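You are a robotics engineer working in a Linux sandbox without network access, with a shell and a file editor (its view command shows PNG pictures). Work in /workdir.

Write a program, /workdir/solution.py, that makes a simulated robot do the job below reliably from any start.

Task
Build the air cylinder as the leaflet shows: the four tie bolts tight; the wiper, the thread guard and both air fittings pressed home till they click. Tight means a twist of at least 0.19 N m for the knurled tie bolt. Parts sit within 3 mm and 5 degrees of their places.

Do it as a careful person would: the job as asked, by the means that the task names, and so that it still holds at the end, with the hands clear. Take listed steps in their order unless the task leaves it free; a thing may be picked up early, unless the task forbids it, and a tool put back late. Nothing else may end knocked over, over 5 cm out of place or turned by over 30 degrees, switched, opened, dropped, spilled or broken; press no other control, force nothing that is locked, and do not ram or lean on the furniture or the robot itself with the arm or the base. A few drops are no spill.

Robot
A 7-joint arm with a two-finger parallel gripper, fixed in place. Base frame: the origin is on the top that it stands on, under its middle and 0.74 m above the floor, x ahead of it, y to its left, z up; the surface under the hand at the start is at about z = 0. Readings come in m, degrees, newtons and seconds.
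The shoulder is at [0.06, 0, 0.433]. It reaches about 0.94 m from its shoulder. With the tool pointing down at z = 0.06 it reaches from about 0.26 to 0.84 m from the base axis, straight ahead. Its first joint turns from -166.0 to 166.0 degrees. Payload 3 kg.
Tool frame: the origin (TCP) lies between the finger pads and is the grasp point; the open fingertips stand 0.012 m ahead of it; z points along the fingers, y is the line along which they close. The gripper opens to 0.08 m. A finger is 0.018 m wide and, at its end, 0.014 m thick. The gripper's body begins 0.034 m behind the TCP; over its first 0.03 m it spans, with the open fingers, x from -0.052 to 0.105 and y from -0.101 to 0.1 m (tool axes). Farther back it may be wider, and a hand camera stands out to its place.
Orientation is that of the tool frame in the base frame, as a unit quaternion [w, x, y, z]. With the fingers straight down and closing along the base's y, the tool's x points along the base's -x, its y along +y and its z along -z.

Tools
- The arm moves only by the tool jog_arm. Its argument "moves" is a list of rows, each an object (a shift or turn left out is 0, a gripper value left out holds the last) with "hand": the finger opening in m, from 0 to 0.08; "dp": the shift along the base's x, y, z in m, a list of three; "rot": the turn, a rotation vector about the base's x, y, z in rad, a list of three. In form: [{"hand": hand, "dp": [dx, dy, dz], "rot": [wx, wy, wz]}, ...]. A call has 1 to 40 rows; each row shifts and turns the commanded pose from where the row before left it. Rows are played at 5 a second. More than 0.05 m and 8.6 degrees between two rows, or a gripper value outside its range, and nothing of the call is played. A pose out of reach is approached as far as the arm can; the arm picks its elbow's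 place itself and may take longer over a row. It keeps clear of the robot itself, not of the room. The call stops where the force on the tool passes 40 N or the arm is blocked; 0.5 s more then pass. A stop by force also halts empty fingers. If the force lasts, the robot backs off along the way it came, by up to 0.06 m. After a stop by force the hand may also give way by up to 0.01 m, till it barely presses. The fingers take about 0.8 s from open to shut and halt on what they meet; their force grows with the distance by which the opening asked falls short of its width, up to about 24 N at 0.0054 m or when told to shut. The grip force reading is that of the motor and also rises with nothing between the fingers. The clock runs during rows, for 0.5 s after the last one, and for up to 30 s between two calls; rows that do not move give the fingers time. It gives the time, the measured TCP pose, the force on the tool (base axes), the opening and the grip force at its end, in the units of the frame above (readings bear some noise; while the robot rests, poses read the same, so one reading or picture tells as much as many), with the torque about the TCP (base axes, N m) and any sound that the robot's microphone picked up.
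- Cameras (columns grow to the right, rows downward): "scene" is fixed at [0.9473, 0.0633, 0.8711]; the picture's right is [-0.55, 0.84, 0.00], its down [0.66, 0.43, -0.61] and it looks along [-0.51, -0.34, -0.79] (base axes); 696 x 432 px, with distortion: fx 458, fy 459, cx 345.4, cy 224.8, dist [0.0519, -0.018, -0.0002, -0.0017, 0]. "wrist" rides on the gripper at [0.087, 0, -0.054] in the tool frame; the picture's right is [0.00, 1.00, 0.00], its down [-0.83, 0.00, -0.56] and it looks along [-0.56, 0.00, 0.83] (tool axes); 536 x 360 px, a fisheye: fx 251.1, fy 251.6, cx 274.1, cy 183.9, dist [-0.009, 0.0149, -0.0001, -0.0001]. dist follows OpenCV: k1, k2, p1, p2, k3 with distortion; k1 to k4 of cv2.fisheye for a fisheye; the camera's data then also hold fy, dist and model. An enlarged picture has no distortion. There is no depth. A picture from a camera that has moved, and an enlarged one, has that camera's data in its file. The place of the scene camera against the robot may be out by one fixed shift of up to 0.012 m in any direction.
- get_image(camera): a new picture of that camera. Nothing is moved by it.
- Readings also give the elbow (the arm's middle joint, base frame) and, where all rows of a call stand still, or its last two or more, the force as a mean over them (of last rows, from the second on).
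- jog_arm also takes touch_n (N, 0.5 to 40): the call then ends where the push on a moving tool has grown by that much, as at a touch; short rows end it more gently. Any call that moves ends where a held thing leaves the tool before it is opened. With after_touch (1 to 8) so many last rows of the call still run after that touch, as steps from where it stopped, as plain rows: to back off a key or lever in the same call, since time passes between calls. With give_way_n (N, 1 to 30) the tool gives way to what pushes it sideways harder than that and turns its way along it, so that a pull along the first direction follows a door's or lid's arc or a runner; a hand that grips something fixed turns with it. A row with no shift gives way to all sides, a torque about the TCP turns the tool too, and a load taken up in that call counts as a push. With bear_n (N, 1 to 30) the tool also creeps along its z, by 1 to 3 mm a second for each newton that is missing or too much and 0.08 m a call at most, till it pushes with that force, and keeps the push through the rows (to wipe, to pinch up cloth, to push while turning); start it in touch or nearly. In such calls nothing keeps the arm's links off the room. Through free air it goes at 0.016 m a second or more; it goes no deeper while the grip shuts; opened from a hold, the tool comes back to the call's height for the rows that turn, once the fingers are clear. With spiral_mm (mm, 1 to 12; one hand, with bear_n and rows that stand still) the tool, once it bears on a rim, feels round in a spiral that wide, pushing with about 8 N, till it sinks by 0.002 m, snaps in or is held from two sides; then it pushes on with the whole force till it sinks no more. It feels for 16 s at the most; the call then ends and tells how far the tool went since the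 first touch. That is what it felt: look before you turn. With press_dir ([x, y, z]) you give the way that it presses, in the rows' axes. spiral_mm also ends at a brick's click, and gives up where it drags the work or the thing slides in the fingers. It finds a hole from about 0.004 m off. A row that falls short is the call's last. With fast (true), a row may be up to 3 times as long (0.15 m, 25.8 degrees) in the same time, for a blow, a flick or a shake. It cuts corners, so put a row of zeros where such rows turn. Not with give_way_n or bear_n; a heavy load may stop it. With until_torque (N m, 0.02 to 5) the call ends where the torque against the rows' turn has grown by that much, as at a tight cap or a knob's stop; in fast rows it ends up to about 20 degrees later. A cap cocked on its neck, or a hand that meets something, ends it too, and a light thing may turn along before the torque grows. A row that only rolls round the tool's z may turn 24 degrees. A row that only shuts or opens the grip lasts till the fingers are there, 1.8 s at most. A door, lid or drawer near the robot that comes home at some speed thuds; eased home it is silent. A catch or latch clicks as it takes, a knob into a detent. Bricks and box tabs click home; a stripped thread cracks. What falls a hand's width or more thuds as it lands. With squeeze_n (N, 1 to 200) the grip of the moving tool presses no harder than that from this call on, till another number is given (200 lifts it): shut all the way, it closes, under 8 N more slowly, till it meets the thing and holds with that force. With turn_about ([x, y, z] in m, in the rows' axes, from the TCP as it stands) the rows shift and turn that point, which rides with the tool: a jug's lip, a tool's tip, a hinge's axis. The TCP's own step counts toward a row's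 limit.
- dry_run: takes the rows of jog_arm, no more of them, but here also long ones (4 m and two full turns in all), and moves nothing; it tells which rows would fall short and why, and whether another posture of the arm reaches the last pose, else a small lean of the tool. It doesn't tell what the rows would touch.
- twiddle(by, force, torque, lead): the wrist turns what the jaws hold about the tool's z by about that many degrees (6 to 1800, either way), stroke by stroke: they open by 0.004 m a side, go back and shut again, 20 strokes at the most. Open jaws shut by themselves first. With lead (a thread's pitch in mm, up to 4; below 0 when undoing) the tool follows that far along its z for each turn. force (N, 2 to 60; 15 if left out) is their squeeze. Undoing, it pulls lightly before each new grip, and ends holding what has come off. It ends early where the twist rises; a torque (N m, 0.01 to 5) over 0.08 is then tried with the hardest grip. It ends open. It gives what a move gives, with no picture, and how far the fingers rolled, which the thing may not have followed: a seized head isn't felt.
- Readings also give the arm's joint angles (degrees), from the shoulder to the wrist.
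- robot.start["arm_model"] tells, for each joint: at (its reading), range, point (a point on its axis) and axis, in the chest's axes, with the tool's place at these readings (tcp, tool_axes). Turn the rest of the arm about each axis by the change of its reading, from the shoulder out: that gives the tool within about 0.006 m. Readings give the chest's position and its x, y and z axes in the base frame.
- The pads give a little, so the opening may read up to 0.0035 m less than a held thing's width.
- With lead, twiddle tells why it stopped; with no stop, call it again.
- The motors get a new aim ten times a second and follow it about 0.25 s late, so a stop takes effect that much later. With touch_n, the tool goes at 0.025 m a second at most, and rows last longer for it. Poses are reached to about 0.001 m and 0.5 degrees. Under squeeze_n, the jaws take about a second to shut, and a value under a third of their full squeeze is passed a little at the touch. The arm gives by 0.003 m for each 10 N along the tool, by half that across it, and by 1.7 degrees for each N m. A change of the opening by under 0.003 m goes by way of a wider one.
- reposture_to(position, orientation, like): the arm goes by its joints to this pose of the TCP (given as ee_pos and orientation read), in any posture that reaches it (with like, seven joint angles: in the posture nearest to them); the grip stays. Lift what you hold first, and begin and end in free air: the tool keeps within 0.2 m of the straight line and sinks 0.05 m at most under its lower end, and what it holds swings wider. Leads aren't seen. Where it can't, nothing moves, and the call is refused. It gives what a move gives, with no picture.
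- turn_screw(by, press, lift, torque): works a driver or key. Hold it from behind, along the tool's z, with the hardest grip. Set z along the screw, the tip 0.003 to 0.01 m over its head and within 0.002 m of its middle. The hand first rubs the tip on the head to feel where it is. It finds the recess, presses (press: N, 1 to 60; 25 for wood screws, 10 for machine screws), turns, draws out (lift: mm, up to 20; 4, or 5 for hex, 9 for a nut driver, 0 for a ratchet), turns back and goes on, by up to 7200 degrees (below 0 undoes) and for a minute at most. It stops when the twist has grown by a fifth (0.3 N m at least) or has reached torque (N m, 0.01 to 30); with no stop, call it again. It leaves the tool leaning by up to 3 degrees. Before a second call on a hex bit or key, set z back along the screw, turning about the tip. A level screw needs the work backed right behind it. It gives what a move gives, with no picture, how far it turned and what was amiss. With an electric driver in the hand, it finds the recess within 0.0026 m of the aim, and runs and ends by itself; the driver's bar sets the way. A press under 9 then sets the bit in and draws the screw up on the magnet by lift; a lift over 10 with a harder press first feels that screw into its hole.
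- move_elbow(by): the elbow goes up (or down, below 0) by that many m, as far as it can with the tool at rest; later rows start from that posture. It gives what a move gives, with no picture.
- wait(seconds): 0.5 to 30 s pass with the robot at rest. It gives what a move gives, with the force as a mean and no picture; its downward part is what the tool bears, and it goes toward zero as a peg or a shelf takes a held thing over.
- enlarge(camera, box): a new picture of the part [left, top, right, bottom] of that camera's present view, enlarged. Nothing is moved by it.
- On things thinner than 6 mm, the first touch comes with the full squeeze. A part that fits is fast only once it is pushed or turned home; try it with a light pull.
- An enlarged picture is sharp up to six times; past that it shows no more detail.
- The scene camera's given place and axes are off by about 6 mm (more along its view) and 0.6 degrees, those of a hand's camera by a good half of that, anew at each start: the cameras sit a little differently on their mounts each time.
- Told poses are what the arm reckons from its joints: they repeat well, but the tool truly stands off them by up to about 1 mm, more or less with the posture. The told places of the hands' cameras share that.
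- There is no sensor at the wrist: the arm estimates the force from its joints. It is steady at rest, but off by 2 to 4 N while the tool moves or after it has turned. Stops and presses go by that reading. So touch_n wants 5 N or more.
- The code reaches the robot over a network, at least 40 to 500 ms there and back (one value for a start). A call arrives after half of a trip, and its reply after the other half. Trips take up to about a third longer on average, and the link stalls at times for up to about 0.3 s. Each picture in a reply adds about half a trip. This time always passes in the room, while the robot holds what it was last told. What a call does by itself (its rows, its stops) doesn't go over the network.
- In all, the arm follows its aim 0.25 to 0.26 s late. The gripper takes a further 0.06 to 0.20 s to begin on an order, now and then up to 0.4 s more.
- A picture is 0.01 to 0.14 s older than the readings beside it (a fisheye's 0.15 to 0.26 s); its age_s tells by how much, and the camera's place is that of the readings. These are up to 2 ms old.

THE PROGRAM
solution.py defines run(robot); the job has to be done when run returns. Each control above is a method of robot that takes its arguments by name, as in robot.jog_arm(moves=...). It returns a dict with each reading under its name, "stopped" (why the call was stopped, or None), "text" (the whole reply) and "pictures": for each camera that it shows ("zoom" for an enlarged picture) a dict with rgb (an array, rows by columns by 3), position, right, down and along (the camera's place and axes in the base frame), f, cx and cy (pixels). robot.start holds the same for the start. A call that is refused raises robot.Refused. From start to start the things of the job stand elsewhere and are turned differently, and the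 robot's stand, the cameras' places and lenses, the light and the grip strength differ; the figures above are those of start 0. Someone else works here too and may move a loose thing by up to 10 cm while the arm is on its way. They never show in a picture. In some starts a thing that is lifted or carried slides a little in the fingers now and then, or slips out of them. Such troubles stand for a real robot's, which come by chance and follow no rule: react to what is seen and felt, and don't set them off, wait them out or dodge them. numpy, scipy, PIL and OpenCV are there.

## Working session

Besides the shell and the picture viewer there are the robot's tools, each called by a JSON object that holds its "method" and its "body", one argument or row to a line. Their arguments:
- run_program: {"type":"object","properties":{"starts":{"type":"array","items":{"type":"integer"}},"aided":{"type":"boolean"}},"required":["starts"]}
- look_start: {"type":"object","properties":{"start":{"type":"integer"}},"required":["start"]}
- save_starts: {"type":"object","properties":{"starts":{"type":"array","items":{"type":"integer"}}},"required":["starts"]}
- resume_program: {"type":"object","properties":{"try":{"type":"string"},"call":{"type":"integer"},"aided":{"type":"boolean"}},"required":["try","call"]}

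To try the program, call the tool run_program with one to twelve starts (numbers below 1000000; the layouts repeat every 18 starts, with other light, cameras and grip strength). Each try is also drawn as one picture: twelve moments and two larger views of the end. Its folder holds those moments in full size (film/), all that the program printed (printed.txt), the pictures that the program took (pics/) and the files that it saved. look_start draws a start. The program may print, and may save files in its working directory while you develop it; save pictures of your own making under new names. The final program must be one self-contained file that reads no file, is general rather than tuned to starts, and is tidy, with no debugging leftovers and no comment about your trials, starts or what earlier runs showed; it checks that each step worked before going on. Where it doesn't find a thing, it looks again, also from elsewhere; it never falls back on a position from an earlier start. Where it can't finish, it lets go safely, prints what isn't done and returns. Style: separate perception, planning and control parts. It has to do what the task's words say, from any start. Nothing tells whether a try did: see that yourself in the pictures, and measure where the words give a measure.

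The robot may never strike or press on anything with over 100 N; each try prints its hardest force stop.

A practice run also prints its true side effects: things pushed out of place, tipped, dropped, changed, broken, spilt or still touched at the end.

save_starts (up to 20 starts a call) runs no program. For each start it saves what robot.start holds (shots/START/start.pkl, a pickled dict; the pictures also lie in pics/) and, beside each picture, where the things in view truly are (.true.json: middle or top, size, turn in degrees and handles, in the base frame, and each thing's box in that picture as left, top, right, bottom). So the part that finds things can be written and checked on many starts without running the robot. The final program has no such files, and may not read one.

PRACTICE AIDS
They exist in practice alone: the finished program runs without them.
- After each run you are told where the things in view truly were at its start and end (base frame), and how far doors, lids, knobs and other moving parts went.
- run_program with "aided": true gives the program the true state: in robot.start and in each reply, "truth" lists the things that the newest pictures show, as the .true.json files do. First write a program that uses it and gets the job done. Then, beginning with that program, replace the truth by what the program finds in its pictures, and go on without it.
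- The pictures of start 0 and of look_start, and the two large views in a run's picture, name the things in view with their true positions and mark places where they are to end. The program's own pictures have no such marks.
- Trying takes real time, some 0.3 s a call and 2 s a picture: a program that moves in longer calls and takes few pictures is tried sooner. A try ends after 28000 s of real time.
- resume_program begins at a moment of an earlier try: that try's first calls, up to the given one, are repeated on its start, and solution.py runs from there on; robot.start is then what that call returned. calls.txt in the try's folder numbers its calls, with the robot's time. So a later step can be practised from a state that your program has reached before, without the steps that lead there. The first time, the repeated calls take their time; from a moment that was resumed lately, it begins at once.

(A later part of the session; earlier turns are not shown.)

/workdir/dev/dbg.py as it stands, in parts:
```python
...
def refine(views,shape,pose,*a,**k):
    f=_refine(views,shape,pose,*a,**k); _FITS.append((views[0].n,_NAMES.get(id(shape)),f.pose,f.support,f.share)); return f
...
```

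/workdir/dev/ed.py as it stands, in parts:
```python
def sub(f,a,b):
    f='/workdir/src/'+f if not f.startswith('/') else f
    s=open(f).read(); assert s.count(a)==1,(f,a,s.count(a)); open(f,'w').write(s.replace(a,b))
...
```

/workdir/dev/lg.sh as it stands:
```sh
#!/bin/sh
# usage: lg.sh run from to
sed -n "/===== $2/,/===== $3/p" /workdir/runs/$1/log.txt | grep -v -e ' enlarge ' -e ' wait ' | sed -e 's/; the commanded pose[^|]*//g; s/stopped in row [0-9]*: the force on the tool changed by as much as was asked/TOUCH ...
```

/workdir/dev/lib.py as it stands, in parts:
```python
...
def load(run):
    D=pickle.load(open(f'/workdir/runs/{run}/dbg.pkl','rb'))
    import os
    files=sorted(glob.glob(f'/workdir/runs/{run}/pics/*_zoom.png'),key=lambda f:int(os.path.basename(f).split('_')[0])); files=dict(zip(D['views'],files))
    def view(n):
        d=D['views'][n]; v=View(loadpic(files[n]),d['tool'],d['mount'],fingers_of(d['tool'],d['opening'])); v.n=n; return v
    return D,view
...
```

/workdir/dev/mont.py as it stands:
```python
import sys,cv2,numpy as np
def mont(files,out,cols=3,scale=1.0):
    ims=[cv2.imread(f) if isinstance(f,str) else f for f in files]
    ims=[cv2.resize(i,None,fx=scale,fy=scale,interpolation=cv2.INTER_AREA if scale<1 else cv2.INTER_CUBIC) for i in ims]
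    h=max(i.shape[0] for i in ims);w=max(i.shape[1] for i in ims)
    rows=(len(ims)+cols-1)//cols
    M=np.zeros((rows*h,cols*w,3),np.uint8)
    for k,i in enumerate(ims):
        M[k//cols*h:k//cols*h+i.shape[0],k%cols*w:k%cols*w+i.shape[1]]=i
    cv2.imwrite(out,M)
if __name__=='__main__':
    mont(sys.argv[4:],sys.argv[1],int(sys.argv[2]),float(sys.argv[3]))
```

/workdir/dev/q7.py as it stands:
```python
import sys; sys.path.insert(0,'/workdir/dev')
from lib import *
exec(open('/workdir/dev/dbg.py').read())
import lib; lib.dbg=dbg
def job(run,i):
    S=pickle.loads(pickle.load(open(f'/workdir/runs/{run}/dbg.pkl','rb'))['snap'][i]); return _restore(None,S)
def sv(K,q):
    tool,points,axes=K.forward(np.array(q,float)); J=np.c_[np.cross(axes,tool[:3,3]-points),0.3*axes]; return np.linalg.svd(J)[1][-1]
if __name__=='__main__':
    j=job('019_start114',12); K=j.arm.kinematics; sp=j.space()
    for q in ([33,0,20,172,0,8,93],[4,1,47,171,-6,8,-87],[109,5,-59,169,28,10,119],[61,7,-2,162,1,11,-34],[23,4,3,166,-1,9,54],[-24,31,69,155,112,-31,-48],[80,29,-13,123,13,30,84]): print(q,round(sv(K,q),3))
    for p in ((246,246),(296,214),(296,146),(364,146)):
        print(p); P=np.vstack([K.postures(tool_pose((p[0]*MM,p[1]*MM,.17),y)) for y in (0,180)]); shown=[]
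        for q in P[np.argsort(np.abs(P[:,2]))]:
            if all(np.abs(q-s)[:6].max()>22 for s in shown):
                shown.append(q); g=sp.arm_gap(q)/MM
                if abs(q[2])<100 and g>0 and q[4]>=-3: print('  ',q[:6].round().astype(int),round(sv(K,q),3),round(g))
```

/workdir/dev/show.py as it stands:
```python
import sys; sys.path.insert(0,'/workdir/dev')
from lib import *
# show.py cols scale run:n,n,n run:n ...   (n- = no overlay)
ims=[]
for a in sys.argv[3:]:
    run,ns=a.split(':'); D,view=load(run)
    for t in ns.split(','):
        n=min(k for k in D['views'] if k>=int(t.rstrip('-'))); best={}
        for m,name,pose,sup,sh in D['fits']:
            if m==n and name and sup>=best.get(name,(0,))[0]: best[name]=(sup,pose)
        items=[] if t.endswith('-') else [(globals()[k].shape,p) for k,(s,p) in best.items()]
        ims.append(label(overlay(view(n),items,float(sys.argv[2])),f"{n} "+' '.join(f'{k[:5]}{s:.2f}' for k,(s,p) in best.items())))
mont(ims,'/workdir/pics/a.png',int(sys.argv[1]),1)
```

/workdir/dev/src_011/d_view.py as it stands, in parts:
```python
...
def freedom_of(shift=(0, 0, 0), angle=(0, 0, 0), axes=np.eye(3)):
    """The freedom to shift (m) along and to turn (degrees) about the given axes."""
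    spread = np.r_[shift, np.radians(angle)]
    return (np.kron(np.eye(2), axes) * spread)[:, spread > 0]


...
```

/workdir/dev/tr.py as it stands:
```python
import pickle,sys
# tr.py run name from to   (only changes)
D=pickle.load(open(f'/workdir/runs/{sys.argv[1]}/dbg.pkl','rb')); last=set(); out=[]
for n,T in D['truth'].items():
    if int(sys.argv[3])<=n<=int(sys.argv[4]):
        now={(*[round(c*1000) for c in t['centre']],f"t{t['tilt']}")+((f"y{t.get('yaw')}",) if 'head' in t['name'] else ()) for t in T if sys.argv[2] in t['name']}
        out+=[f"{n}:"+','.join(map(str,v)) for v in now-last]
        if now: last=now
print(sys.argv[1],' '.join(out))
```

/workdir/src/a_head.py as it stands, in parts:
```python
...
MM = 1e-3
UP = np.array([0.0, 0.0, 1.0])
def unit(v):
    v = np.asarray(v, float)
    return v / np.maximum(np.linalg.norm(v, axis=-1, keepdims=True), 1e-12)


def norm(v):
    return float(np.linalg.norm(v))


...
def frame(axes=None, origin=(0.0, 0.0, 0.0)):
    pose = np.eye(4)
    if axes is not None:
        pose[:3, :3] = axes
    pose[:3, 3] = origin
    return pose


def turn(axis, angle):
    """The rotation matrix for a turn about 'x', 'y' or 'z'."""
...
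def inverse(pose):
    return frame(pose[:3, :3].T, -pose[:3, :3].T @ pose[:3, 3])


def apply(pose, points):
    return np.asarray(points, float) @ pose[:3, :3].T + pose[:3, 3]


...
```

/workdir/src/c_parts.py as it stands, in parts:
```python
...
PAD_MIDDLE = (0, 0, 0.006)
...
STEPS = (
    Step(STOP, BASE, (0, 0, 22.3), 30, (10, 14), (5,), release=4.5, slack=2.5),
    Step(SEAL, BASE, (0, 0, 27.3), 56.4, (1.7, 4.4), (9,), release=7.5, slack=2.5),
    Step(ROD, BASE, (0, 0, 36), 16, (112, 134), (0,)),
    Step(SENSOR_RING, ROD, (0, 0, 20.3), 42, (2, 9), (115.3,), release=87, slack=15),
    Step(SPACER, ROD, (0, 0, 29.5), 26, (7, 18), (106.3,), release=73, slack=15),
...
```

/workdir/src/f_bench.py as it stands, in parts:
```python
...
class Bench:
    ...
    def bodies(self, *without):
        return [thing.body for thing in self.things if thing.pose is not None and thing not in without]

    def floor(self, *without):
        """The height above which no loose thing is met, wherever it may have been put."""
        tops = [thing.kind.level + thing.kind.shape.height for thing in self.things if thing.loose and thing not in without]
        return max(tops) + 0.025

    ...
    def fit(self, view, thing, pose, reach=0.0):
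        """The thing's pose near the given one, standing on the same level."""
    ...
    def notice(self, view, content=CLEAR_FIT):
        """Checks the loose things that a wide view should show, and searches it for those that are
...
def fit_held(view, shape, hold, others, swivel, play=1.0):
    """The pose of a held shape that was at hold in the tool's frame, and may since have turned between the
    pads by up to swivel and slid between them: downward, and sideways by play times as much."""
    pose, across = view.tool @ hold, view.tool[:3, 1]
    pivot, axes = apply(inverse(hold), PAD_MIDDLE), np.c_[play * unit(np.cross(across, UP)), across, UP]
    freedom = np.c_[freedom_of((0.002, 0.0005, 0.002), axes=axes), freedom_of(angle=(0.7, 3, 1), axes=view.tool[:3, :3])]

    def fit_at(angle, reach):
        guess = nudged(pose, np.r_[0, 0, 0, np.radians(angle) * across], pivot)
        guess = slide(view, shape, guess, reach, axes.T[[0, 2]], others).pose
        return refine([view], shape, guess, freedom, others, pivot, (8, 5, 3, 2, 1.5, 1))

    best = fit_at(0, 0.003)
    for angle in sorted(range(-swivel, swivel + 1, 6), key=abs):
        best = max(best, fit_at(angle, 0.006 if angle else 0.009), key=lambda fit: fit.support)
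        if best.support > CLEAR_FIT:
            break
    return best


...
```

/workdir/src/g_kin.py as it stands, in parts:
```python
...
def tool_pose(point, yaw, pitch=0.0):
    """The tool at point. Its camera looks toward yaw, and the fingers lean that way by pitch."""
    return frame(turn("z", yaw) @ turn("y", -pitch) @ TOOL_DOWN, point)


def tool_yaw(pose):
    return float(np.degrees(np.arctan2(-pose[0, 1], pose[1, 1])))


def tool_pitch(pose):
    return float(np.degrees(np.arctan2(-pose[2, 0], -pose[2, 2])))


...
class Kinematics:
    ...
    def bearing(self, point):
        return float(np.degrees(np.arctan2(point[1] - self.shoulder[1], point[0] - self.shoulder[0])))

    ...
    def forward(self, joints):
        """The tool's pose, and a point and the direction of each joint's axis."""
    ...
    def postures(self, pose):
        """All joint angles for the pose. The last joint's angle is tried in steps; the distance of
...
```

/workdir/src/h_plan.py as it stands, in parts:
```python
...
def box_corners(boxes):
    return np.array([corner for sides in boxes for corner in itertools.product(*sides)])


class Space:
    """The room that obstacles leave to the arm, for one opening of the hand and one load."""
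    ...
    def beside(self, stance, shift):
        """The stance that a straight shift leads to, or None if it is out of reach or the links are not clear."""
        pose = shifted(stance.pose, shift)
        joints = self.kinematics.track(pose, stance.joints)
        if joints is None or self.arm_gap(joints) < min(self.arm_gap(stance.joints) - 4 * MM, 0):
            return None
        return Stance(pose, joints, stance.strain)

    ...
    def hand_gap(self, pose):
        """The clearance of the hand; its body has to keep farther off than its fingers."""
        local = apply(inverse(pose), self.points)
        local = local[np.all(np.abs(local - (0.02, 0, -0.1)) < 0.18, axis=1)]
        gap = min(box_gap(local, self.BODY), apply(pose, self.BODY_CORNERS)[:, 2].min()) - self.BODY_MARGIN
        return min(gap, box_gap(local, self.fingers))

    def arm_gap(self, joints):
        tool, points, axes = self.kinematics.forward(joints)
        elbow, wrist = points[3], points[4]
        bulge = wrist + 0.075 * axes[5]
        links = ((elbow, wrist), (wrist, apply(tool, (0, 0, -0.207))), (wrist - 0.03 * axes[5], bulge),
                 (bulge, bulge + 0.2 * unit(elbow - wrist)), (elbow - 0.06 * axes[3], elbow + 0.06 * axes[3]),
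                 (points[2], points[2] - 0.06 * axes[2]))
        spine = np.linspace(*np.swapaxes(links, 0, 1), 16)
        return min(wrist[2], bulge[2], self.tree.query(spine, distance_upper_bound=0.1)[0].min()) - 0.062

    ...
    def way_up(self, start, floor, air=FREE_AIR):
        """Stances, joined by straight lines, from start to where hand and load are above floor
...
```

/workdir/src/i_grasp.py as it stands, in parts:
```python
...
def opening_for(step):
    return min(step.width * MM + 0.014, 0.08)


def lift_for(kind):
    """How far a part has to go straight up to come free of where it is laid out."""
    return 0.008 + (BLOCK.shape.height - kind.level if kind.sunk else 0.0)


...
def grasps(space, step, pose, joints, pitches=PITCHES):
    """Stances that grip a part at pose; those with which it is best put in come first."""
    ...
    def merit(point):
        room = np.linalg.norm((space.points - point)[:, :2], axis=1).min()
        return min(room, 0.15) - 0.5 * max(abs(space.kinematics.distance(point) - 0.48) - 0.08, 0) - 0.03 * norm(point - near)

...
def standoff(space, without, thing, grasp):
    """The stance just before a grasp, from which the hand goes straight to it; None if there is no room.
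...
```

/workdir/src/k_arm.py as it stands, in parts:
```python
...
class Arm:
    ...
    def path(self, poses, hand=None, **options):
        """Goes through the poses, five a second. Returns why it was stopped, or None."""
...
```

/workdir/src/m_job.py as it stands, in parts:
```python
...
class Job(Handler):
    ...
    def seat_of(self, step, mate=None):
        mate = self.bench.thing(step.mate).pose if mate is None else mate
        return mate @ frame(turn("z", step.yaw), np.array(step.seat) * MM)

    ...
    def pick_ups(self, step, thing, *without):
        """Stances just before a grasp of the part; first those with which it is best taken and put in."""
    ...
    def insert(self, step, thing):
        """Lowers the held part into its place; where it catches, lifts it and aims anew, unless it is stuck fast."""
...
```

```bash
cd /workdir && cat > dev/t1.py <<'E'
exec(open('/workdir/dev/q7.py').read().split("if __name__")[0])
j=job('024_start166',5); t=j.bench.parts[5]; K=j.arm.kinematics
t.pose=frame(None,(.556,.681,0)); sp=Space(K,j.bench.bodies(t),0.)
tips=box_corners(sp.fingers[:2]); b=K.bearing(t.middle)
for off in (0,4,8):
  out=[]
  top=t.middle*(1,1,2)-off*MM*turn('z',b)[:,0]
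  for way,lean,spin in itertools.product((-30,-15,0,15),(25,32,40,48),range(0,360,15)):
    axes=tool_pose((0,0,0),b+way,lean)[:3,:3]@turn('z',spin); c=tips@axes.T; low=c[c[:,2]<c[:,2].min()+MM].mean(0)
    g=frame(axes,top-low); h=sp.hand_gap(g)
    if h>0:
        P=K.postures(g)
        if len(P): out.append((round(max(sp.arm_gap(q) for q in P[::2])/MM),round(h/MM),way,lean,spin))
  print(off,sorted(out)[::-1][:6])
E
python3 dev/t1.py
```

```text
0 [(5, 1, -30, 40, 150), (1, 2, -30, 40, 180), (-3, 6, -15, 32, 150), (-3, 2, -15, 32, 330), (-5, 6, -15, 40, 150), (-5, 3, -30, 48, 180)]
4 [(10, 2, -30, 32, 330), (8, 2, -15, 32, 330), (8, 2, -15, 32, 150), (6, 4, -30, 40, 180), (4, 10, 0, 32, 150), (4, 8, -15, 32, 315)]
8 [(18, 1, -30, 32, 330), (14, 2, -30, 32, 180), (14, 2, -30, 32, 0), (13, 7, -30, 32, 135), (13, 5, -30, 32, 315), (13, 3, -15, 32, 330)]
```

```bash
cd /workdir && cat dev/h9.py | head -30; cat dev/lib.py; dev/lg.sh 024_start168 "piston" "sensor" 170 | sed -n '12,22p'; python3 dev/tr.py 024_start168 "piston" 95 140; python3 dev/show.py 2 1.3 024_start159:115 024_start168:100
```

```text
import sys; sys.path.insert(0,'/workdir/dev')
from lib import *
want=set(map(int,sys.argv[1:])); last=None; R={}
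for c in pickle.load(open('/workdir/dev/holds.pkl','rb')):
    if (want and c['i'] not in want) or c['i']==15 or (not want and c['run']<'019'): continue
    if c['run']!=last: D,view=load(c['run']); last=c['run']
    v=view(c['n']); k=STEPS[c['i']].kind
    f=(fit_held_bolt if k is BOLT else fit_held)(v,k.shape,c['hold'],(),18)
    if f.pose is None: print('none',c['run'],c['n']); continue
    R.setdefault((k.name,tuple(c['true']['size'])),[]).append(np.r_[(c['true']['centre']-apply(f.pose,k.shape.middle))@turn('z',tool_yaw(v.tool)+180)/MM,f.support])
for k,r in R.items(): print(k,len(r),np.mean(r,0).round(2),np.std(r,0).round(2)); print(np.array([x for x in r if norm(x[:3])>2]).round(1))
import sys,glob,pickle,json,time
sys.path.insert(0,'/workdir/dev')
from mont import mont
import base as B
for f in sorted(glob.glob('/workdir/src/*.py')): exec(compile(open(f).read(),f,'exec'))
np.set_printoptions(suppress=True,linewidth=200,precision=4)
def told(p):
    U,_,V=np.linalg.svd(np.array([p['right'],p['down'],p['along']],float).T)
    return frame(U@V,p['position'])
def overlay(view,items,scale=2,flip=True):
    im=(255*(np.clip(view.rgb[...,::-1],0,255)/255.)**.75).astype(np.uint8)
    im=cv2.resize(im,None,fx=scale,fy=scale,interpolation=cv2.INTER_CUBIC)
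    for it in items:
        shape,pose=it[:2]
        t=Trace(view,shape,pose,it[2] if len(it)>2 else (),100)
        if not len(t.points): continue
        _,px,_=t.lay_out(pose)
        for (u,v),w in zip((px+.5)*scale-.5,t.weights):
            cv2.circle(im,(int(round(u)),int(round(v))),1,(0,0,255) if w>.5 else (0,255,255),-1)
    return np.ascontiguousarray(im[::-1,::-1]) if flip else im
def loadpic(path):
    p=json.load(open(path[:-4]+'.json')); p['rgb']=cv2.imread(path)[...,::-1]; return p
def tune(mk,P,obs,freedom,steps=(.4,.2,.1),keys=None,rounds=1,pivot=(0,0,0)):
    """obs: list of [view,pose]; coordinate scan of the dims"""
    def score(S):
        tot=w=0
        for v,p in obs:
            t=Trace(v,S,p,(),150)
            if len(t.points)<5: continue
            tot+=t.match(p,1.0)[3]@t.weights; w+=t.weights.sum()
        return tot/w
    P=dict(P)
    for st in steps:
        for k in (keys or P):
            c=[P[k]+st*i for i in range(-3,4)]; sc=[]
            for x in c:
                try: sc.append(score(mk({**P,k:x})))
                except Exception as e: sc.append(0)
            P[k]=round(c[int(np.argmax(sc))],2)
        S=mk(P)
        for o in obs: o[1]=refine([o[0]],S,o[1],freedom,pivot=pivot).pose
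        print(st,round(score(S),3),P,flush=True)
    return P
def load(run):
    D=pickle.load(open(f'/workdir/runs/{run}/dbg.pkl','rb'))
    import os
    files=sorted(glob.glob(f'/workdir/runs/{run}/pics/*_zoom.png'),key=lambda f:int(os.path.basename(f).split('_')[0])); files=dict(zip(D['views'],files))
    def view(n):
        d=D['views'][n]; v=View(loadpic(files[n]),d['tool'],d['mount'],fingers_of(d['tool'],d['opening'])); v.n=n; return v
    return D,view
def label(im,t): cv2.putText(im,str(t),(4,20),0,.6,(0,0,0),4); cv2.putText(im,str(t),(4,20),0,.6,(255,255,255),1); return im
KINDS={'barrel seal':SEAL,'yellow end stop':STOP,'cylinder barrel':BARREL,'piston rod':ROD,'sensor ring':SENSOR_RING,'stroke spacer':SPACER,'bumper ring':BUMPER,'cylinder head':HEAD,'bronze rod bush':BUSH,'knurled tie bolt':BOLT,'rod wiper':WIPER,'red thread guard':GUARD,'green air fitting':GREEN_FITTING,'yellow air fitting':YELLOW_FITTING}
def truth_of(D):
    T={}
    for n,l in D['truth'].items():
        for t in (l['things'] if isinstance(l,dict) else l): T[(t['name'],tuple(t['centre']))]=t
    return list(T.values())
def tpose(t):
    p=frame(turn('z',t['yaw']),(*t['centre'][:2],t['foot_top_z'][0]))
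    return p@frame(None,(-.018,0,0)) if 'head' in t['name'] else p
98 swing -> p=[330.4,179.4,299.5] F=[2.4,1.3,-2.7] w=15.8 q=[35,-27,-1,168,0,39,-101]
99 jog n=6 dp=[0.0,0.0,-117.3] -> p=[330.4,179.3,181.6] F=[1.1,-1.1,-3.3] w=15.8
    hold 0.63 [-3.88 -0.05  4.62] 0.18
    mate 0.76 0.74 [ 0.01 -0.03 -0.25] -0.01
102 jog n=2 dp=[2.8,-2.6,0.4] -> p=[332.9,176.6,181.8] F=[1.1,-0.1,-3.1] w=15.8
103 jog touch_n=7 n=7 dp=[0.0,0.0,-22.0] -> p=[333.3,176.6,160.7] F=[0.8,0.1,-2.3] w=15.8
    down [ 0.47 -0.43 -3.61]
    down [ 0.47 -0.43 -3.61]
104 jog n=2 dp=[0.0,0.0,0.0] hand=22.8 -> p=[333.2,176.6,160.3] F=[0.4,0.2,0.0] w=22.6
    seated 0.54 0.47 [-0.05 -0.57 -4.87] 31.13 0.0
106 jog n=3 dp=[0.0,0.0,57.0] -> p=[332.7,177.1,217.2] F=[0.1,0.3,-0.6] w=22.6
024_start168 95:556,489,75,t0 96:556,489,83,t0 97:555,490,251,t0 98:330,180,251,t0 99:330,180,133,t0 102:333,177,133,t0 103:333,177,112,t0 104:333,177,111,t0 127:333,177,119,t0 128:333,177,280,t0 130:330,180,250,t0 131:330,180,132,t1 134:330,180,128,t0 135:330,180,111,t0
```

View /workdir/pics/a.png

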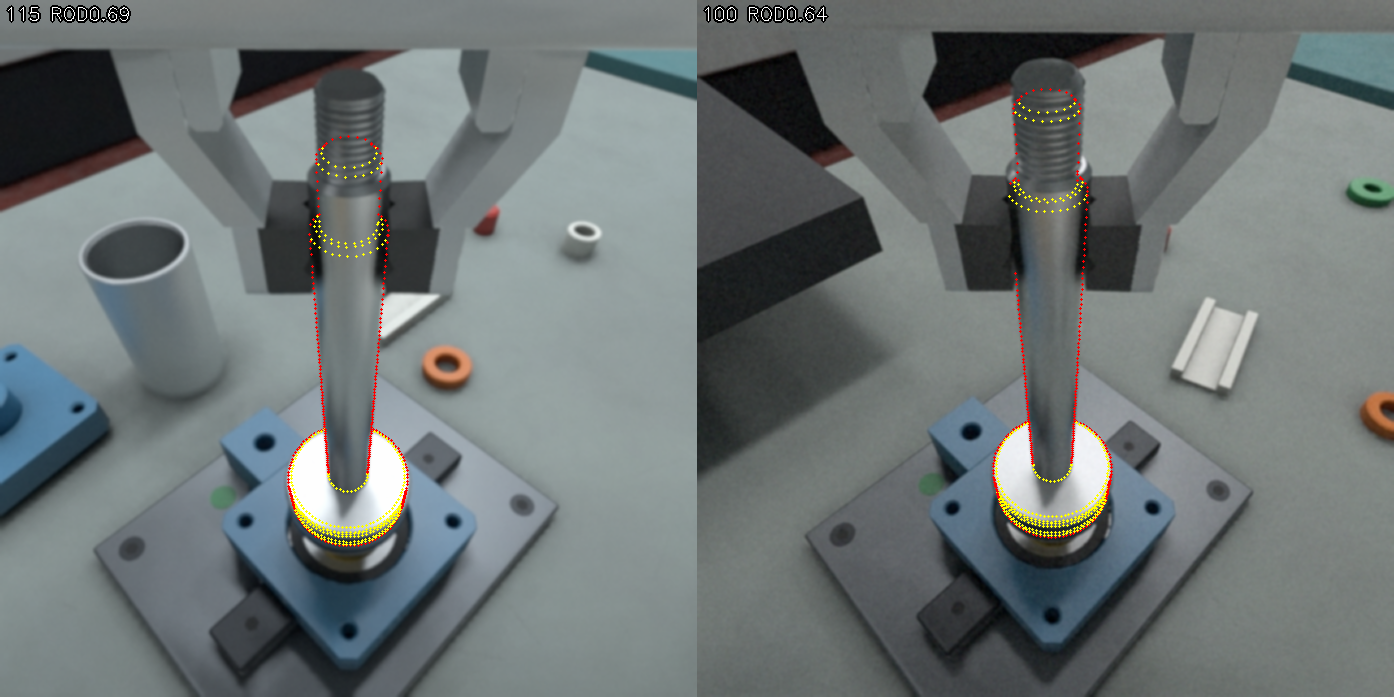

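```bash
cd /workdir && grep -l "holds.pkl','wb'" dev/*.py | xargs cat; sed -n '1,/^def refine/p' src/d_view.py
```

```text
import sys; sys.path.insert(0,'/workdir/dev')
from lib import *
# collects the first hold view of every ordinary grip
cases=[]
for f in sorted(glob.glob('/workdir/runs/0[12][0-9]_*/log.txt')):
    run=f.split('/')[-2]
    if run<'012': continue
    D=pickle.load(open(f.replace('log.txt','dbg.pkl'),'rb'))
    if 'truth' not in D: continue
    txt=open(f).read().replace('===== bush proper','')
    for part in txt.split('=====')[1:]:
        L=part.split('\n'); i=int(L[0].split()[-1]); st=STEPS[i]; n=0; look=None; tcp=None; odd=False
        for l in L[1:]:
            if l[:1].isdigit():
                n=int(l.split()[0])
                if 'hand=0.0' in l and look: tcp=np.array(eval(re.search(r' p=(\[.*?\])',l)[1]))*MM
                continue
            if 'close look' in l: look=n
            if 'DROP' in l or 'candidate' in l: odd=True
            if l.strip().startswith('hold') and look and tcp is not None and n in D['truth'] and not odd:
                name=[k for k,v in globals().items() if isinstance(v,Kind) and v.shape is st.kind.shape]
                P=[p for m,k,p,s,_ in D['fits'] if m==look and k in name][-1]
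                hold=inverse(frame(D['views'][look]['tool'][:3,:3],tcp))@P
                hold[1,3]-=apply(hold,np.r_[st.centre,np.mean(st.grip)]*MM)[1]
                tool=D['views'][n]['tool']; mid=apply(tool@hold,st.kind.shape.middle)
                T=min(D['truth'][n],key=lambda t:norm(t['centre']-mid))
                T0=min(D['truth'][look],key=lambda t:norm(t['centre']-apply(P,st.kind.shape.middle)))
                cases.append(dict(run=run,i=i,n=n,hold=hold,true=T,d=(T['centre']-mid)@tool[:3,:3]/MM)); look=None
pickle.dump(cases,open('/workdir/dev/holds.pkl','wb'))
for i in range(17):
    C=[c for c in cases if c['i']==i]; d=np.array([c['d'] for c in C]); m=np.median(d,0)
    print(i,len(C),m.round(1),(1.48*np.median(abs(d-m),0)).round(1),' '.join(f"{c['run'][-3:]}:{','.join(str(int(round(x))) for x in c['d']-m)}t{c['true']['tilt']}" for c in C if norm(c['d']-m)>(2 if i not in(8,9,10,11) else 3) or abs(c['d']-m)[2]>1.5))
# ======================================================================================
# Perception
# ======================================================================================

def slopes_of(rgb):
    even = 4.6 * (rgb + 5.0) ** 0.8
    return [cv2.Sobel(even, -1, *order, scale=1 / 8) for order in ((1, 0), (0, 1))]


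def contrast_across(gx, gy, nx, ny):
    across, along = gx * nx + gy * ny, gx * ny - gy * nx
    return np.sqrt(np.maximum((across * across - 3 * along * along).sum(-1), 0))


def edge_weight(contrast):
    """Near 1 for a clear edge, near 0 for grain."""
    return contrast ** 2 / (contrast ** 2 + 6.0 ** 2)


class View:
    """An undistorted picture, the poses of tool and camera, and what is known to block the sight."""

    def __init__(self, picture, tool, mount, blockers=()):
        self.rgb = cv2.GaussianBlur(np.asarray(picture["rgb"], np.float32), (0, 0), 0.8)
        self.size = np.array(self.rgb.shape[1::-1])
        self.focal, self.centre = picture["f"], np.array([picture["cx"], picture["cy"]])
        self.tool, self.pose, self.blockers = tool, tool @ mount, list(blockers)
        self.slopes = slopes_of(self.rgb)

    @property
    def eye(self):
        return self.pose[:3, 3]

    def project(self, points):
        local = (np.asarray(points) - self.eye) @ self.pose[:3, :3]
        return self.focal * local[..., :2] / np.maximum(local[..., 2:], 1e-4) + self.centre

    def on_level(self, pixel, z):
        ray = self.pose[:3, :3] @ np.r_[(np.asarray(pixel) - self.centre) / self.focal, 1.0]
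        return self.eye + ray * (z - self.eye[2]) / min(ray[2], -1e-3)

    def pixel_size(self, point):
        return max(float((point - self.eye) @ self.pose[:3, 2]), 0.02) / self.focal

    def covers(self, pixels, margin=3):
        return np.all((pixels > margin) & (pixels < self.size - 1 - margin), axis=-1)

    def sees(self, points, blockers=()):
        seen = self.covers(self.project(points))
        for shape, pose in [*self.blockers, *blockers]:
            back = inverse(pose)
            seen[seen] = ~shape.hides(apply(back, self.eye), apply(back, points[seen]))
        return seen

    @staticmethod
    def sample(image, pixels):
        return cv2.remap(image, np.float32(pixels), None, cv2.INTER_LINEAR, borderMode=cv2.BORDER_REPLICATE)

    def colours(self, points):
        return self.sample(self.rgb, self.project(points)[None])[0]

    def contrast(self, pixels, normals):
        """How strong an edge runs at pixels (n, m, 2) across the normals (n, 2)."""
        slopes = (self.sample(slope, pixels) for slope in self.slopes)
        return contrast_across(*slopes, *np.float32(normals.T[:, :, None, None])) * self.covers(pixels, 1)


class Trace:
    """The edges of a shape as one view should show them, and their match with that view."""

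    def __init__(self, view, shape, pose, blockers=(), count=60):
        spacing = max(2 * np.pi * min(shape.reach, 0.025) / count, 2 * view.pixel_size(pose[:3, 3]))
        points, tangents, outline = shape.visible_edges(apply(inverse(pose), view.eye), spacing)
        seen = view.sees(apply(pose, points), blockers)
        self.view, self.share = view, seen.sum() / max(len(seen), 1)
        self.points, self.tangents = points[seen], tangents[seen]
        self.weights = np.where(outline[seen], 1.0, 0.4)

    def lay_out(self, pose):
        """The edge points in the room and in the picture, and the edges' normals there."""
        points = apply(pose, self.points)
        pixels = self.view.project(points)
        along = unit(self.view.project(apply(pose, self.points + 1e-4 * self.tangents)) - pixels)
        return points, pixels, np.c_[-along[:, 1], along[:, 0]]

    def match(self, pose, window):
        """For each edge point: where it is, how its picture moves across the edge when it is
        shifted, how far off (px) the nearest edge in the picture lies, and how good that is."""
        points, pixels, normals = self.lay_out(pose)
        offsets = np.arange(-np.ceil(2.5 * window) - 1, np.ceil(2.5 * window) + 2)
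        contrast = self.view.contrast(pixels[:, None] + normals[:, None] * offsets[:, None], normals)
        left, mid, right = contrast[:, :-2], contrast[:, 1:-1], contrast[:, 2:]
        peak = (mid > left) & (mid >= right)
        where = offsets[1:-1] + peak * 0.5 * (right - left) / np.maximum(2 * mid - left - right, 1e-6)
        nearness = peak * np.exp(-0.5 * (where / window) ** 2)
        best = np.arange(len(points)), np.argmax(nearness * mid / (mid + 20.0), axis=1)
        moved = self.view.project(points[:, None] + 1e-5 * np.eye(3)) - pixels[:, None]
        slope = np.einsum("nij,nj->ni", moved, normals) / 1e-5
        return points, slope, where[best], nearness[best] * edge_weight(mid[best])

    def scores(self, pose, shifts):
        """The share of the edges that the picture bears out, for each shift of the pose."""
        points, _, normals = self.lay_out(pose)
        contrast = self.view.contrast(self.view.project(points[:, None] + shifts), normals)
        return self.weights @ edge_weight(contrast) / self.weights.sum()


@dataclass
class Fit:
    pose: np.ndarray
    support: float = 0.0  # the share of its edges in sight that the pictures bear out
    share: float = 0.0  # the share of its edges that nothing hides
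    evidence: float = 0.0  # grows with the number of edges that are borne out


def refine(views, shape, pose, freedom, blockers=(), pivot=(0, 0, 0), windows=(3, 2, 1.5, 1, 1), prior=None):
```

```bash
cd /workdir && f=$(grep -l "holds.pkl','wb'" dev/*.py); sed -i "s/if run<'012': continue/if run<'012' or run[:3]=='023': continue/; s/L=part.split('\\\\n'); i=int/L=part.split('\\\\n')\n        if not L[0].split()[-1].isdigit(): continue\n        i=int/" $f; python3 $f | cut -c1-330; cat > dev/t2.py <<'E'
import sys; sys.path.insert(0,'/workdir/dev')
from lib import *
want=set(map(int,sys.argv[1:])); last=None; out=[]
for c in pickle.load(open('/workdir/dev/holds.pkl','rb')):
    if c['i'] not in want: continue
    if c['run']!=last: D,view=load(c['run']); last=c['run']
    v=view(c['n']); k=STEPS[c['i']].kind; p=v.tool@c['hold']; pv=apply(inverse(c['hold']),PAD_MIDDLE)
    f=fit_held(v,k.shape,c['hold'],(),18)
    g=refine([v],k.shape,p,freedom_of((.0004,.0004,.0004),(.4,.4,.4)),(),pv,(3,2,1.5,1))
    e=lambda f:((c['true']['centre']-apply(f.pose,k.shape.middle))@turn('z',tool_yaw(v.tool)+180)/MM)[[0,2]].round(1).tolist()
    out.append(f"{c['run'][9:]} {f.support:.2f}{e(f)} {g.support:.2f}{e(g)}".replace('0.','.').replace(', ',','))
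print(' | '.join(out))
E
python3 dev/t2.py 2
```

```text
0 57 [-0.   0.1  0.3] [0.6 0.4 0.4] 
1 56 [-0.3  0.1  0.4] [0.4 0.5 0.4] t75:-3,1,1t0 t91:-6,-1,0t0 132:5,1,-1t0 147:2,1,0t1 148:-2,0,0t1
2 48 [ 0.  -0.   0.1] [0.4 0.4 0.5] 
3 53 [-0.3 -0.1  0.3] [0.4 0.3 0.6] 144:0,1,3t0 168:-1,0,3t0
4 52 [-0.5 -0.1  0.8] [0.4 0.5 0.5] t95:0,0,3t0
5 51 [-0.4 -0.   0.6] [0.5 0.4 0.3] 103:-1,1,2t0
6 46 [-0.3 -0.1  0.5] [0.4 0.3 0.3] 110:-5,1,5t1 163:1,2,0t0
7 39 [-0.2  0.1  0.5] [0.4 0.4 0.5] 165:0,0,4t1
8 45 [ 0.6 -0.1  0.1] [1.3 0.3 0.5] 105:-3,1,0t1
9 42 [-0.1 -0.   0. ] [1.7 0.5 0.5] 100:-1,0,2t1 103:0,0,2t1 105:-3,1,0t1 108:3,0,0t2 118:0,1,2t1
10 43 [ 0.8 -0.3 -0.2] [1.1 0.6 0.5] t92:0,1,4t1
11 41 [ 0.6  0.2 -0. ] [2.1 0.8 0.4] 105:-3,1,0t1 t96:-3,1,0t1 t98:4,0,1t0
12 27 [-0.2 -0.1  0.5] [0.5 0.5 0.2] 
13 25 [-0.6 -0.2  1. ] [0.7 0.4 0.7] 138:-1,0,4t1
14 25 [ 0.2 -0.1 -0.1] [0.5 0.4 0.5] 112:-1,0,3t0
15 27 [-43.9   0.1  42.7] [0.6 0.6 0.3] 168:10,64,-3t0
16 25 [-0.3 -0.2  0.6] [0.5 0.3 0.3] 
100 .67[.6,-.3] .67[.3,-.4] | 101 .78[-.1,-.1] .78[-.1,-.1] | 102 .71[.0,-.4] .71[-.1,-.5] | 103 .76[-.0,-.7] .75[.1,-.6] | 105 .75[1.6,-.2] .75[1.6,-.2] | 90 .75[-.1,-.5] .75[-.1,-.5] | 91 .70[-.5,-.1] .70[-.3,-.1] | 92 .72[.3,-.2] .71[-.1,-.4] | 94 .73[.9,-.8] .73[.7,-.9] | 95 .75[-.1,-.2] .75[-.2,-.3] | 96 .73[-1.3,.4] .73[-1.1,-.7] | 98 .68[-.1,.7] .69[.0,-.5] | 108 .74[.2,-.5] .74[.0,-.6] | 109 .72[1.1,-.2] .72[1.0,-.2] | 110 .76[.4,-.8] .76[.4,-.8] | 111 .71[.6,-.9] .71[.6,-.9] | 112 .78[.3,.3] .78[.3,.3] | 114 .68[-.0,.4] .67[-.0,-.9] | 115 .71[.7,-.8] .71[.4,-.9] | 121 .72[-.2,-.9] .72[-.2,-.8] | 128 .73[.6,-.4] .73[.9,-.2] | 129 .68[.2,-.8] .68[.0,-.8] | 130 .77[.4,-.9] .76[.5,-.8] | 131 .73[.8,-.4] .73[.7,-.5] | 133 .74[-.2,-1.1] .74[-.3,-1.1] | 134 .76[.0,-.0] .76[.1,.0] | 135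 .69[.3,-.1] .69[.3,-.1] | 138 .69[-.3,-.2] .69[-.2,-.1] | 141 .78[.5,-.0] .78[.6,.0] | 142 .68[.2,-.5] .68[.3,-.3] | 143 .77[-.1,-.8] .77[-.0,-.7] | 146 .76[1.7,-.3] .76[1.7,-.2] | 149 .79[.6,-.0] .80[.6,-.1] | 150 .68[.0,-.7] .68[-.1,-.7] | 154 .75[.5,.1] .75[.3,-.0] | 156 .75[-.0,-.1] .75[-.1,-.2] | 158 .78[.1,-1.0] .78[.1,-1.0] | 159 .64[2.6,4.7] .70[-.2,-.2] | 161 .74[.0,-.9] .74[-.0,-.9] | 162 .73[-.6,-1.0] .73[-.7,-1.1] | 163 .70[-.0,-.5] .70[.2,-.5] | 164 .71[.1,-.2] .71[.0,-.2] | 165 .68[-.8,1.8] .70[-.6,.1] | 166 .75[.7,-.4] .75[.6,-.4] | 167 .74[.5,-.8] .73[.4,-.9] | 168 .64[3.1,5.1] .71[-.5,-.2] | 168 .60[-.8,-.5] .60[-.6,-.1] | 169 .79[.2,-.8] .78[.1,-.9]
```

```bash
cd /workdir && cat dev/ed.py; cat > dev/e1.py <<'E'
from ed import *
sub('f_bench.py','''    best = fit_at(0, 0.003)
    for angle in sorted(range(-swivel, swivel + 1, 6), key=abs):
        best = max(best, fit_at(angle, 0.006 if angle else 0.009), key=lambda fit: fit.support)
''','''    def merit(fit):
        return fit.support - 6 * norm(apply(fit.pose, pivot) - apply(pose, pivot))

    best = max(refine([view], shape, pose, freedom / 4, others, pivot), fit_at(0, 0.003), key=merit)
    for angle in sorted(range(-swivel, swivel + 1, 6), key=abs):
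        best = max(best, fit_at(angle, 0.006 if angle else 0.009), key=merit)
''')
sub('h_plan.py','''        bulge = wrist + 0.075 * axes[5]
        links = ((elbow, wrist), (wrist, apply(tool, (0, 0, -0.207))), (wrist - 0.03 * axes[5], bulge),
                 (bulge, bulge + 0.2 * unit(elbow - wrist)), (elbow - 0.06 * axes[3], elbow + 0.06 * axes[3]),
''','''        forearm = axes[4] * np.sign(axes[4] @ (elbow - wrist))
        crook, bulge = wrist + 0.24 * forearm, wrist + 0.075 * axes[5]
        links = ((elbow, crook), (crook, wrist), (wrist, apply(tool, (0, 0, -0.207))), (wrist - 0.03 * axes[5], bulge),
                 (bulge, bulge + 0.2 * forearm), (elbow - 0.06 * axes[3], elbow + 0.06 * axes[3]),
''')
E
cd dev && python3 e1.py && cd .. && cat > dev/t1.py <<'E'
exec(open('/workdir/dev/q7.py').read().split("if __name__")[0])
j=job('024_start166',5); K=j.arm.kinematics
q=np.array([63,51,0,68,-16,56,71.]); tool,P,A=K.forward(q); print((P/MM).round(),A[4],A[4]@(P[3]-P[4]))
E
python3 dev/t1.py; python3 dev/tr.py 024_start168 "block" 0 300;python3 dev/tr.py 024_start168 "cylinder barrel" 0 210; python3 dev/h9.py 0 1 2 3 4 5 6 7 12 13 14 16 | grep -v '^\[\]'
```

```text
def sub(f,a,b):
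    f='/workdir/src/'+f if not f.startswith('/') else f
    s=open(f).read(); assert s.count(a)==1,(f,a,s.count(a)); open(f,'w').write(s.replace(a,b))
def between(f,a,b,new):
    f='/workdir/src/'+f if not f.startswith('/') else f
    s=open(f).read(); assert s.count(a)==1,(f,a,s.count(a)); i=s.index(a); k=s.index(b,i+1) if b else len(s); open(f,'w').write(s[:i]+new+s[k:])
[[ 60.   0. 433.]
 [ 60.   0. 433.]
 [172. 219. 632.]
 [195. 265. 568.]
 [366. 600. 454.]
 [366. 600. 454.]
 [420. 682. 356.]] [ 0.4   0.78 -0.48] -0.38397845516797185
024_start168 
024_start168 1:469,136,45,t0
('yellow end stop', (0.03, 0.03, 0.014)) 57 [-0.1  -0.15 -0.49  0.78] [0.47 0.42 0.31 0.02]
('barrel seal', (0.057, 0.057, 0.004)) 56 [-0.47 -0.17 -0.68  0.77] [0.43 0.52 0.33 0.02]
[[-1.2 -1.5 -1.1  0.8]]
('piston rod', (0.049, 0.049, 0.15)) 48 [ 0.18 -0.15 -0.45  0.73] [0.53 0.47 0.36 0.04]
('sensor ring', (0.042, 0.042, 0.009)) 53 [-0.18 -0.01 -0.52  0.78] [0.33 0.4  0.38 0.03]
('stroke spacer', (0.026, 0.026, 0.018)) 52 [-0.43 -0.05 -0.74  0.75] [0.44 0.47 0.35 0.04]
('bumper ring', (0.032, 0.032, 0.01)) 51 [-0.33 -0.11 -0.64  0.78] [0.43 0.48 0.33 0.04]
('cylinder barrel', (0.057, 0.057, 0.09)) 46 [ 0.32 -0.08 -0.66  0.63] [0.36 0.5  0.59 0.02]
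[[ 0.1 -0.1 -2.2  0.6]]
('cylinder head', (0.124, 0.088, 0.041)) 39 [-0.15 -0.2  -0.47  0.76] [0.6  0.42 0.41 0.05]
('bronze rod bush', (0.03, 0.03, 0.028)) 27 [-0.36  0.06 -0.74  0.7 ] [0.39 0.4  0.35 0.04]
('rod wiper', (0.044, 0.044, 0.018)) 25 [-0.62 -0.08 -0.67  0.6 ] [0.56 0.39 0.45 0.04]
[[-1.7 -0.6 -1.2  0.6]]
('red thread guard', (0.019, 0.019, 0.02)) 25 [ 0.41 -0.05 -0.07  0.67] [0.4  0.34 0.28 0.03]
('green air fitting', (0.017, 0.017, 0.032)) 25 [ 0.34  0.08 -1.    0.78] [0.37 0.33 0.34 0.06]
```

View /workdir/runs/024_start166/film/11_463s.png

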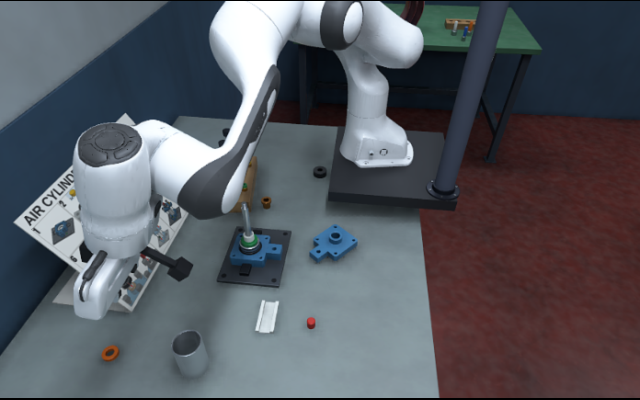

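```bash
cd /workdir && cat > dev/e1.py <<'E'
from ed import *
sub('h_plan.py','''        forearm = axes[4] * np.sign(axes[4] @ (elbow - wrist))
        crook, bulge = wrist + 0.24 * forearm,''','''        crook, bulge = wrist - 0.24 * axes[4],''')
sub('h_plan.py','bulge + 0.2 * forearm','bulge - 0.2 * axes[4]')
E
cd dev && python3 e1.py && cd .. && cat > dev/t1.py <<'E'
exec(open('/workdir/dev/q7.py').read().split("if __name__")[0])
j=job('024_start166',5); t=j.bench.parts[5]; t.pose=frame(None,(.555,.682,0))
print([(round(tool_yaw(s.pose)),round(tool_pitch(s.pose)),s.joints.round()) for s in j.pick_ups(STEPS[5],t)])
run='024_start168'; D,view=load(run)
for i in (6,8):
    j=job(run,i); n=min(n for n in D['views'] if n>_N[0]); old=[(t.pose,t.support) for t in j.bench.things]; j.bench.notice(view(n))
    print(i,n,[(t.kind.name,(p[:3,3]/MM).round(),round(s,2),(t.pose[:3,3]/MM).round(),round(t.support,2)) for t,(p,s) in zip(j.bench.things,old) if s!=t.support])
for f in sorted(glob.glob('/workdir/runs/02[04]*/log.txt')):
    run=f.split('/')[-2]; D,view=load(run)
    if 3 not in D.get('snap',{}): continue
    txt=open(f).read().split('====='); o=[]
    for i in (2,3,4,5,6):
        if i+1>=len(txt): break
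        j=job(run,max(i,3)); rod=j.bench.parts[2]; n=0
        for l in txt[i+1].split('\n'):
            if l[:1].isdigit(): n=int(l.split()[0])
            elif l.strip().startswith('seated' if i==2 else 'mate'):
                v=view(n); T=[t for m in sorted(D['truth']) if m<=n for t in D['truth'][m] if 'piston' in t['name']][-1]
                if i>2: j.bench.parts[i].pose=[p for m,k,p,s,_ in D['fits'] if m==n-1][0]
                g=j.bench.fit(v,rod,j.seat_of(STEPS[2]),.008)
                o.append(f"{g.support:.2f}/{g.share:.1f} {norm((g.pose[:2,3]-T['centre'][:2]))/MM:.1f} [{norm((g.pose-j.seat_of(STEPS[2]))[:2,3])/MM:.1f}]".replace('0.','.')); break
    print(run[9:],' | '.join(o))
E
python3 dev/t1.py
```

```text
[]
6 202 [('tie bolt', array([484., -45.,   5.]), np.float64(0.54), array([483., -44.,   5.]), np.float64(0.69)), ('tie bolt', array([ 496., -164.,    5.]), np.float64(0.53), array([479., 159.,   5.]), np.float64(0.59))]
8 251 [('tie bolt', array([479., 159.,   5.]), 0.0, array([ 496., -164.,    5.]), np.float64(0.6))]
128 .78/.5 .4 [2.0] | .76/.9 .8 [1.9] | .81/.9 1.0 [1.5] | .77/.9 1.0 [1.4] | .85/1.0 1.0 [1.3]
129 .66/.3 1.1 [.8] | .77/.9 .8 [.5] | .75/.9 .7 [.2] | .77/.9 .8 [.4] | .74/1.0 .5 [.9]
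130 .80/.6 .4 [.5] | .82/.9 .5 [.6] | .82/.9 .5 [.5] | .76/.9 .4 [.4] | .76/1.0 2.6 [2.6]
131 .75/.5 .3 [.4] | .76/.9 .4 [.0] | .74/.9 .6 [.2] | .77/.9 .7 [.3] | .76/1.0 .7 [.6]
132 .78/.6 .2 [.9] | .68/1.0 .3 [.9] | .72/.9 .2 [.8] | .74/.9 .3 [1.2] | .79/1.0 1.1 [2.0]
133 .74/.5 1.0 [.9] | .73/.9 .4 [.3] | .78/.9 .7 [.6] | .75/.9 .4 [.3] | .88/1.0 .8 [.8]
134 .80/1.0 .8 [1.1] | .79/.9 .7 [1.0] | .80/.9 1.0 [1.2] | .80/.9 .7 [1.0] | .90/.9 .5 [1.0]
135 .60/.3 1.0 [1.5] | .75/.9 .5 [.3] | .72/.9 .5 [.4] | .73/.9 .4 [.4] | .80/1.0 .7 [1.4]
138 .73/.5 .6 [.3] | .75/.9 .6 [.4] | .70/.9 .6 [.3] | .71/.9 .5 [.3] | .75/1.0 1.4 [1.4]
141 .77/.5 .2 [.5] | .79/.9 .3 [.2] | .75/.9 .2 [.2] | .80/.9 .5 [.3] | .86/1.0 .7 [1.1]
142 .72/.6 .3 [.7] | .76/.9 .3 [.8] | .76/.9 .4 [.8] | .74/.9 .5 [1.1] | .87/1.0 .6 [.9]
143 .75/.4 .7 [.4] | .77/.9 .3 [.1] | .73/.9 .3 [.1] | .81/.8 .1 [.2] | .90/1.0 .4 [.6]
158 .77/.5 .5 [.1] | .81/.9 .5 [.2] | .75/.9 .5 [.1] | .79/.9 .3 [.3] | .89/1.0 .6 [.1]
159 .80/.4 .7 [5.1] | .70/1.0 1.0 [4.6]
161 .70/.5 .4 [.8] | .75/.9 .5 [.6] | .73/.9 .5 [.6]
162 .78/.6 .9 [.6] | .78/.9 .5 [.3] | .76/.9 .7 [.4] | .78/.9 .8 [.5] | .81/1.0 .7 [.9]
163 .63/.3 .9 [1.3] | .73/1.0 .2 [.7] | .69/.9 1.4 [.9] | .71/.9 1.3 [1.2] | .64/.9 2.8 [1.6]
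164 .73/.5 .3 [.1] | .77/.9 .7 [.5] | .80/.9 .3 [.1] | .76/.9 .4 [.2] | .85/1.0 1.3 [1.2]
165 .74/.4 .7 [.9] | .78/.9 .4 [.7] | .78/.9 .4 [.9] | .80/.9 .5 [.6] | .84/1.0 1.0 [.6]
166 .78/.5 .1 [.8] | .79/.9 .5 [.6] | .80/.9 .1 [.8]
167 .76/.6 .3 [1.1] | .78/.9 .3 [.6] | .73/.9 .6 [1.2] | .75/.9 .4 [.7] | .76/1.0 1.3 [2.0]
168 .77/.5 .6 [4.6] | .71/1.0 .3 [.6] | .73/.9 .1 [.4] | .73/.9 .3 [.5] | .85/1.0 .4 [.2]
169 .74/.5 1.0 [.8] | .80/.9 1.0 [.7] | .79/.9 .8 [.6] | .80/.9 1.0 [.8] | .90/1.0 1.0 [.8]
```

```bash
cd /workdir && cat > dev/t1.py <<'E'
exec(open('/workdir/dev/q7.py').read().split("if __name__")[0])
j=job('024_start166',5); t=j.bench.parts[5]; t.pose=frame(None,(.555,.682,0)); K=j.arm.kinematics
for oh in (0,9):
  step=replace(STEPS[5],overhang=oh)
  sp=Space(K,j.bench.bodies(t),opening_for(step)); sp0=Space(K,j.bench.bodies(),opening_for(step))
  G=grasps(sp,step,t.pose,j.arm.joints); print(len(G),[(round(tool_yaw(g.pose)),round(tool_pitch(g.pose)),round(g.strain),g.joints.round()) for g in G[:30]])
  for g in G[:12]:
    laden=Space(K,j.bench.bodies(t),step.width*MM,(step.kind.shape,inverse(g.pose)@t.pose))
    b,a=standoff(sp0,sp,t,g),laden.beside(g,lift_for(step.kind)*UP)
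    print(round(sp0.hand_gap(g.pose)/MM,1),bool(b),bool(a),b and bool(sp0.way_up(b,j.bench.floor())),a and bool(laden.way_up(a,j.bench.floor(t))))
E
python3 dev/t1.py
```

```text
0 []
2 [(-160, -38, 492, array([  62.,   95.,  -18.,   35.,  -22.,   26., -114.])), (-160, -43, 548, array([  65.,   93.,  -24.,   39.,  -27.,   21., -104.]))]
6.9 True True True True
5.1 True True True True
```

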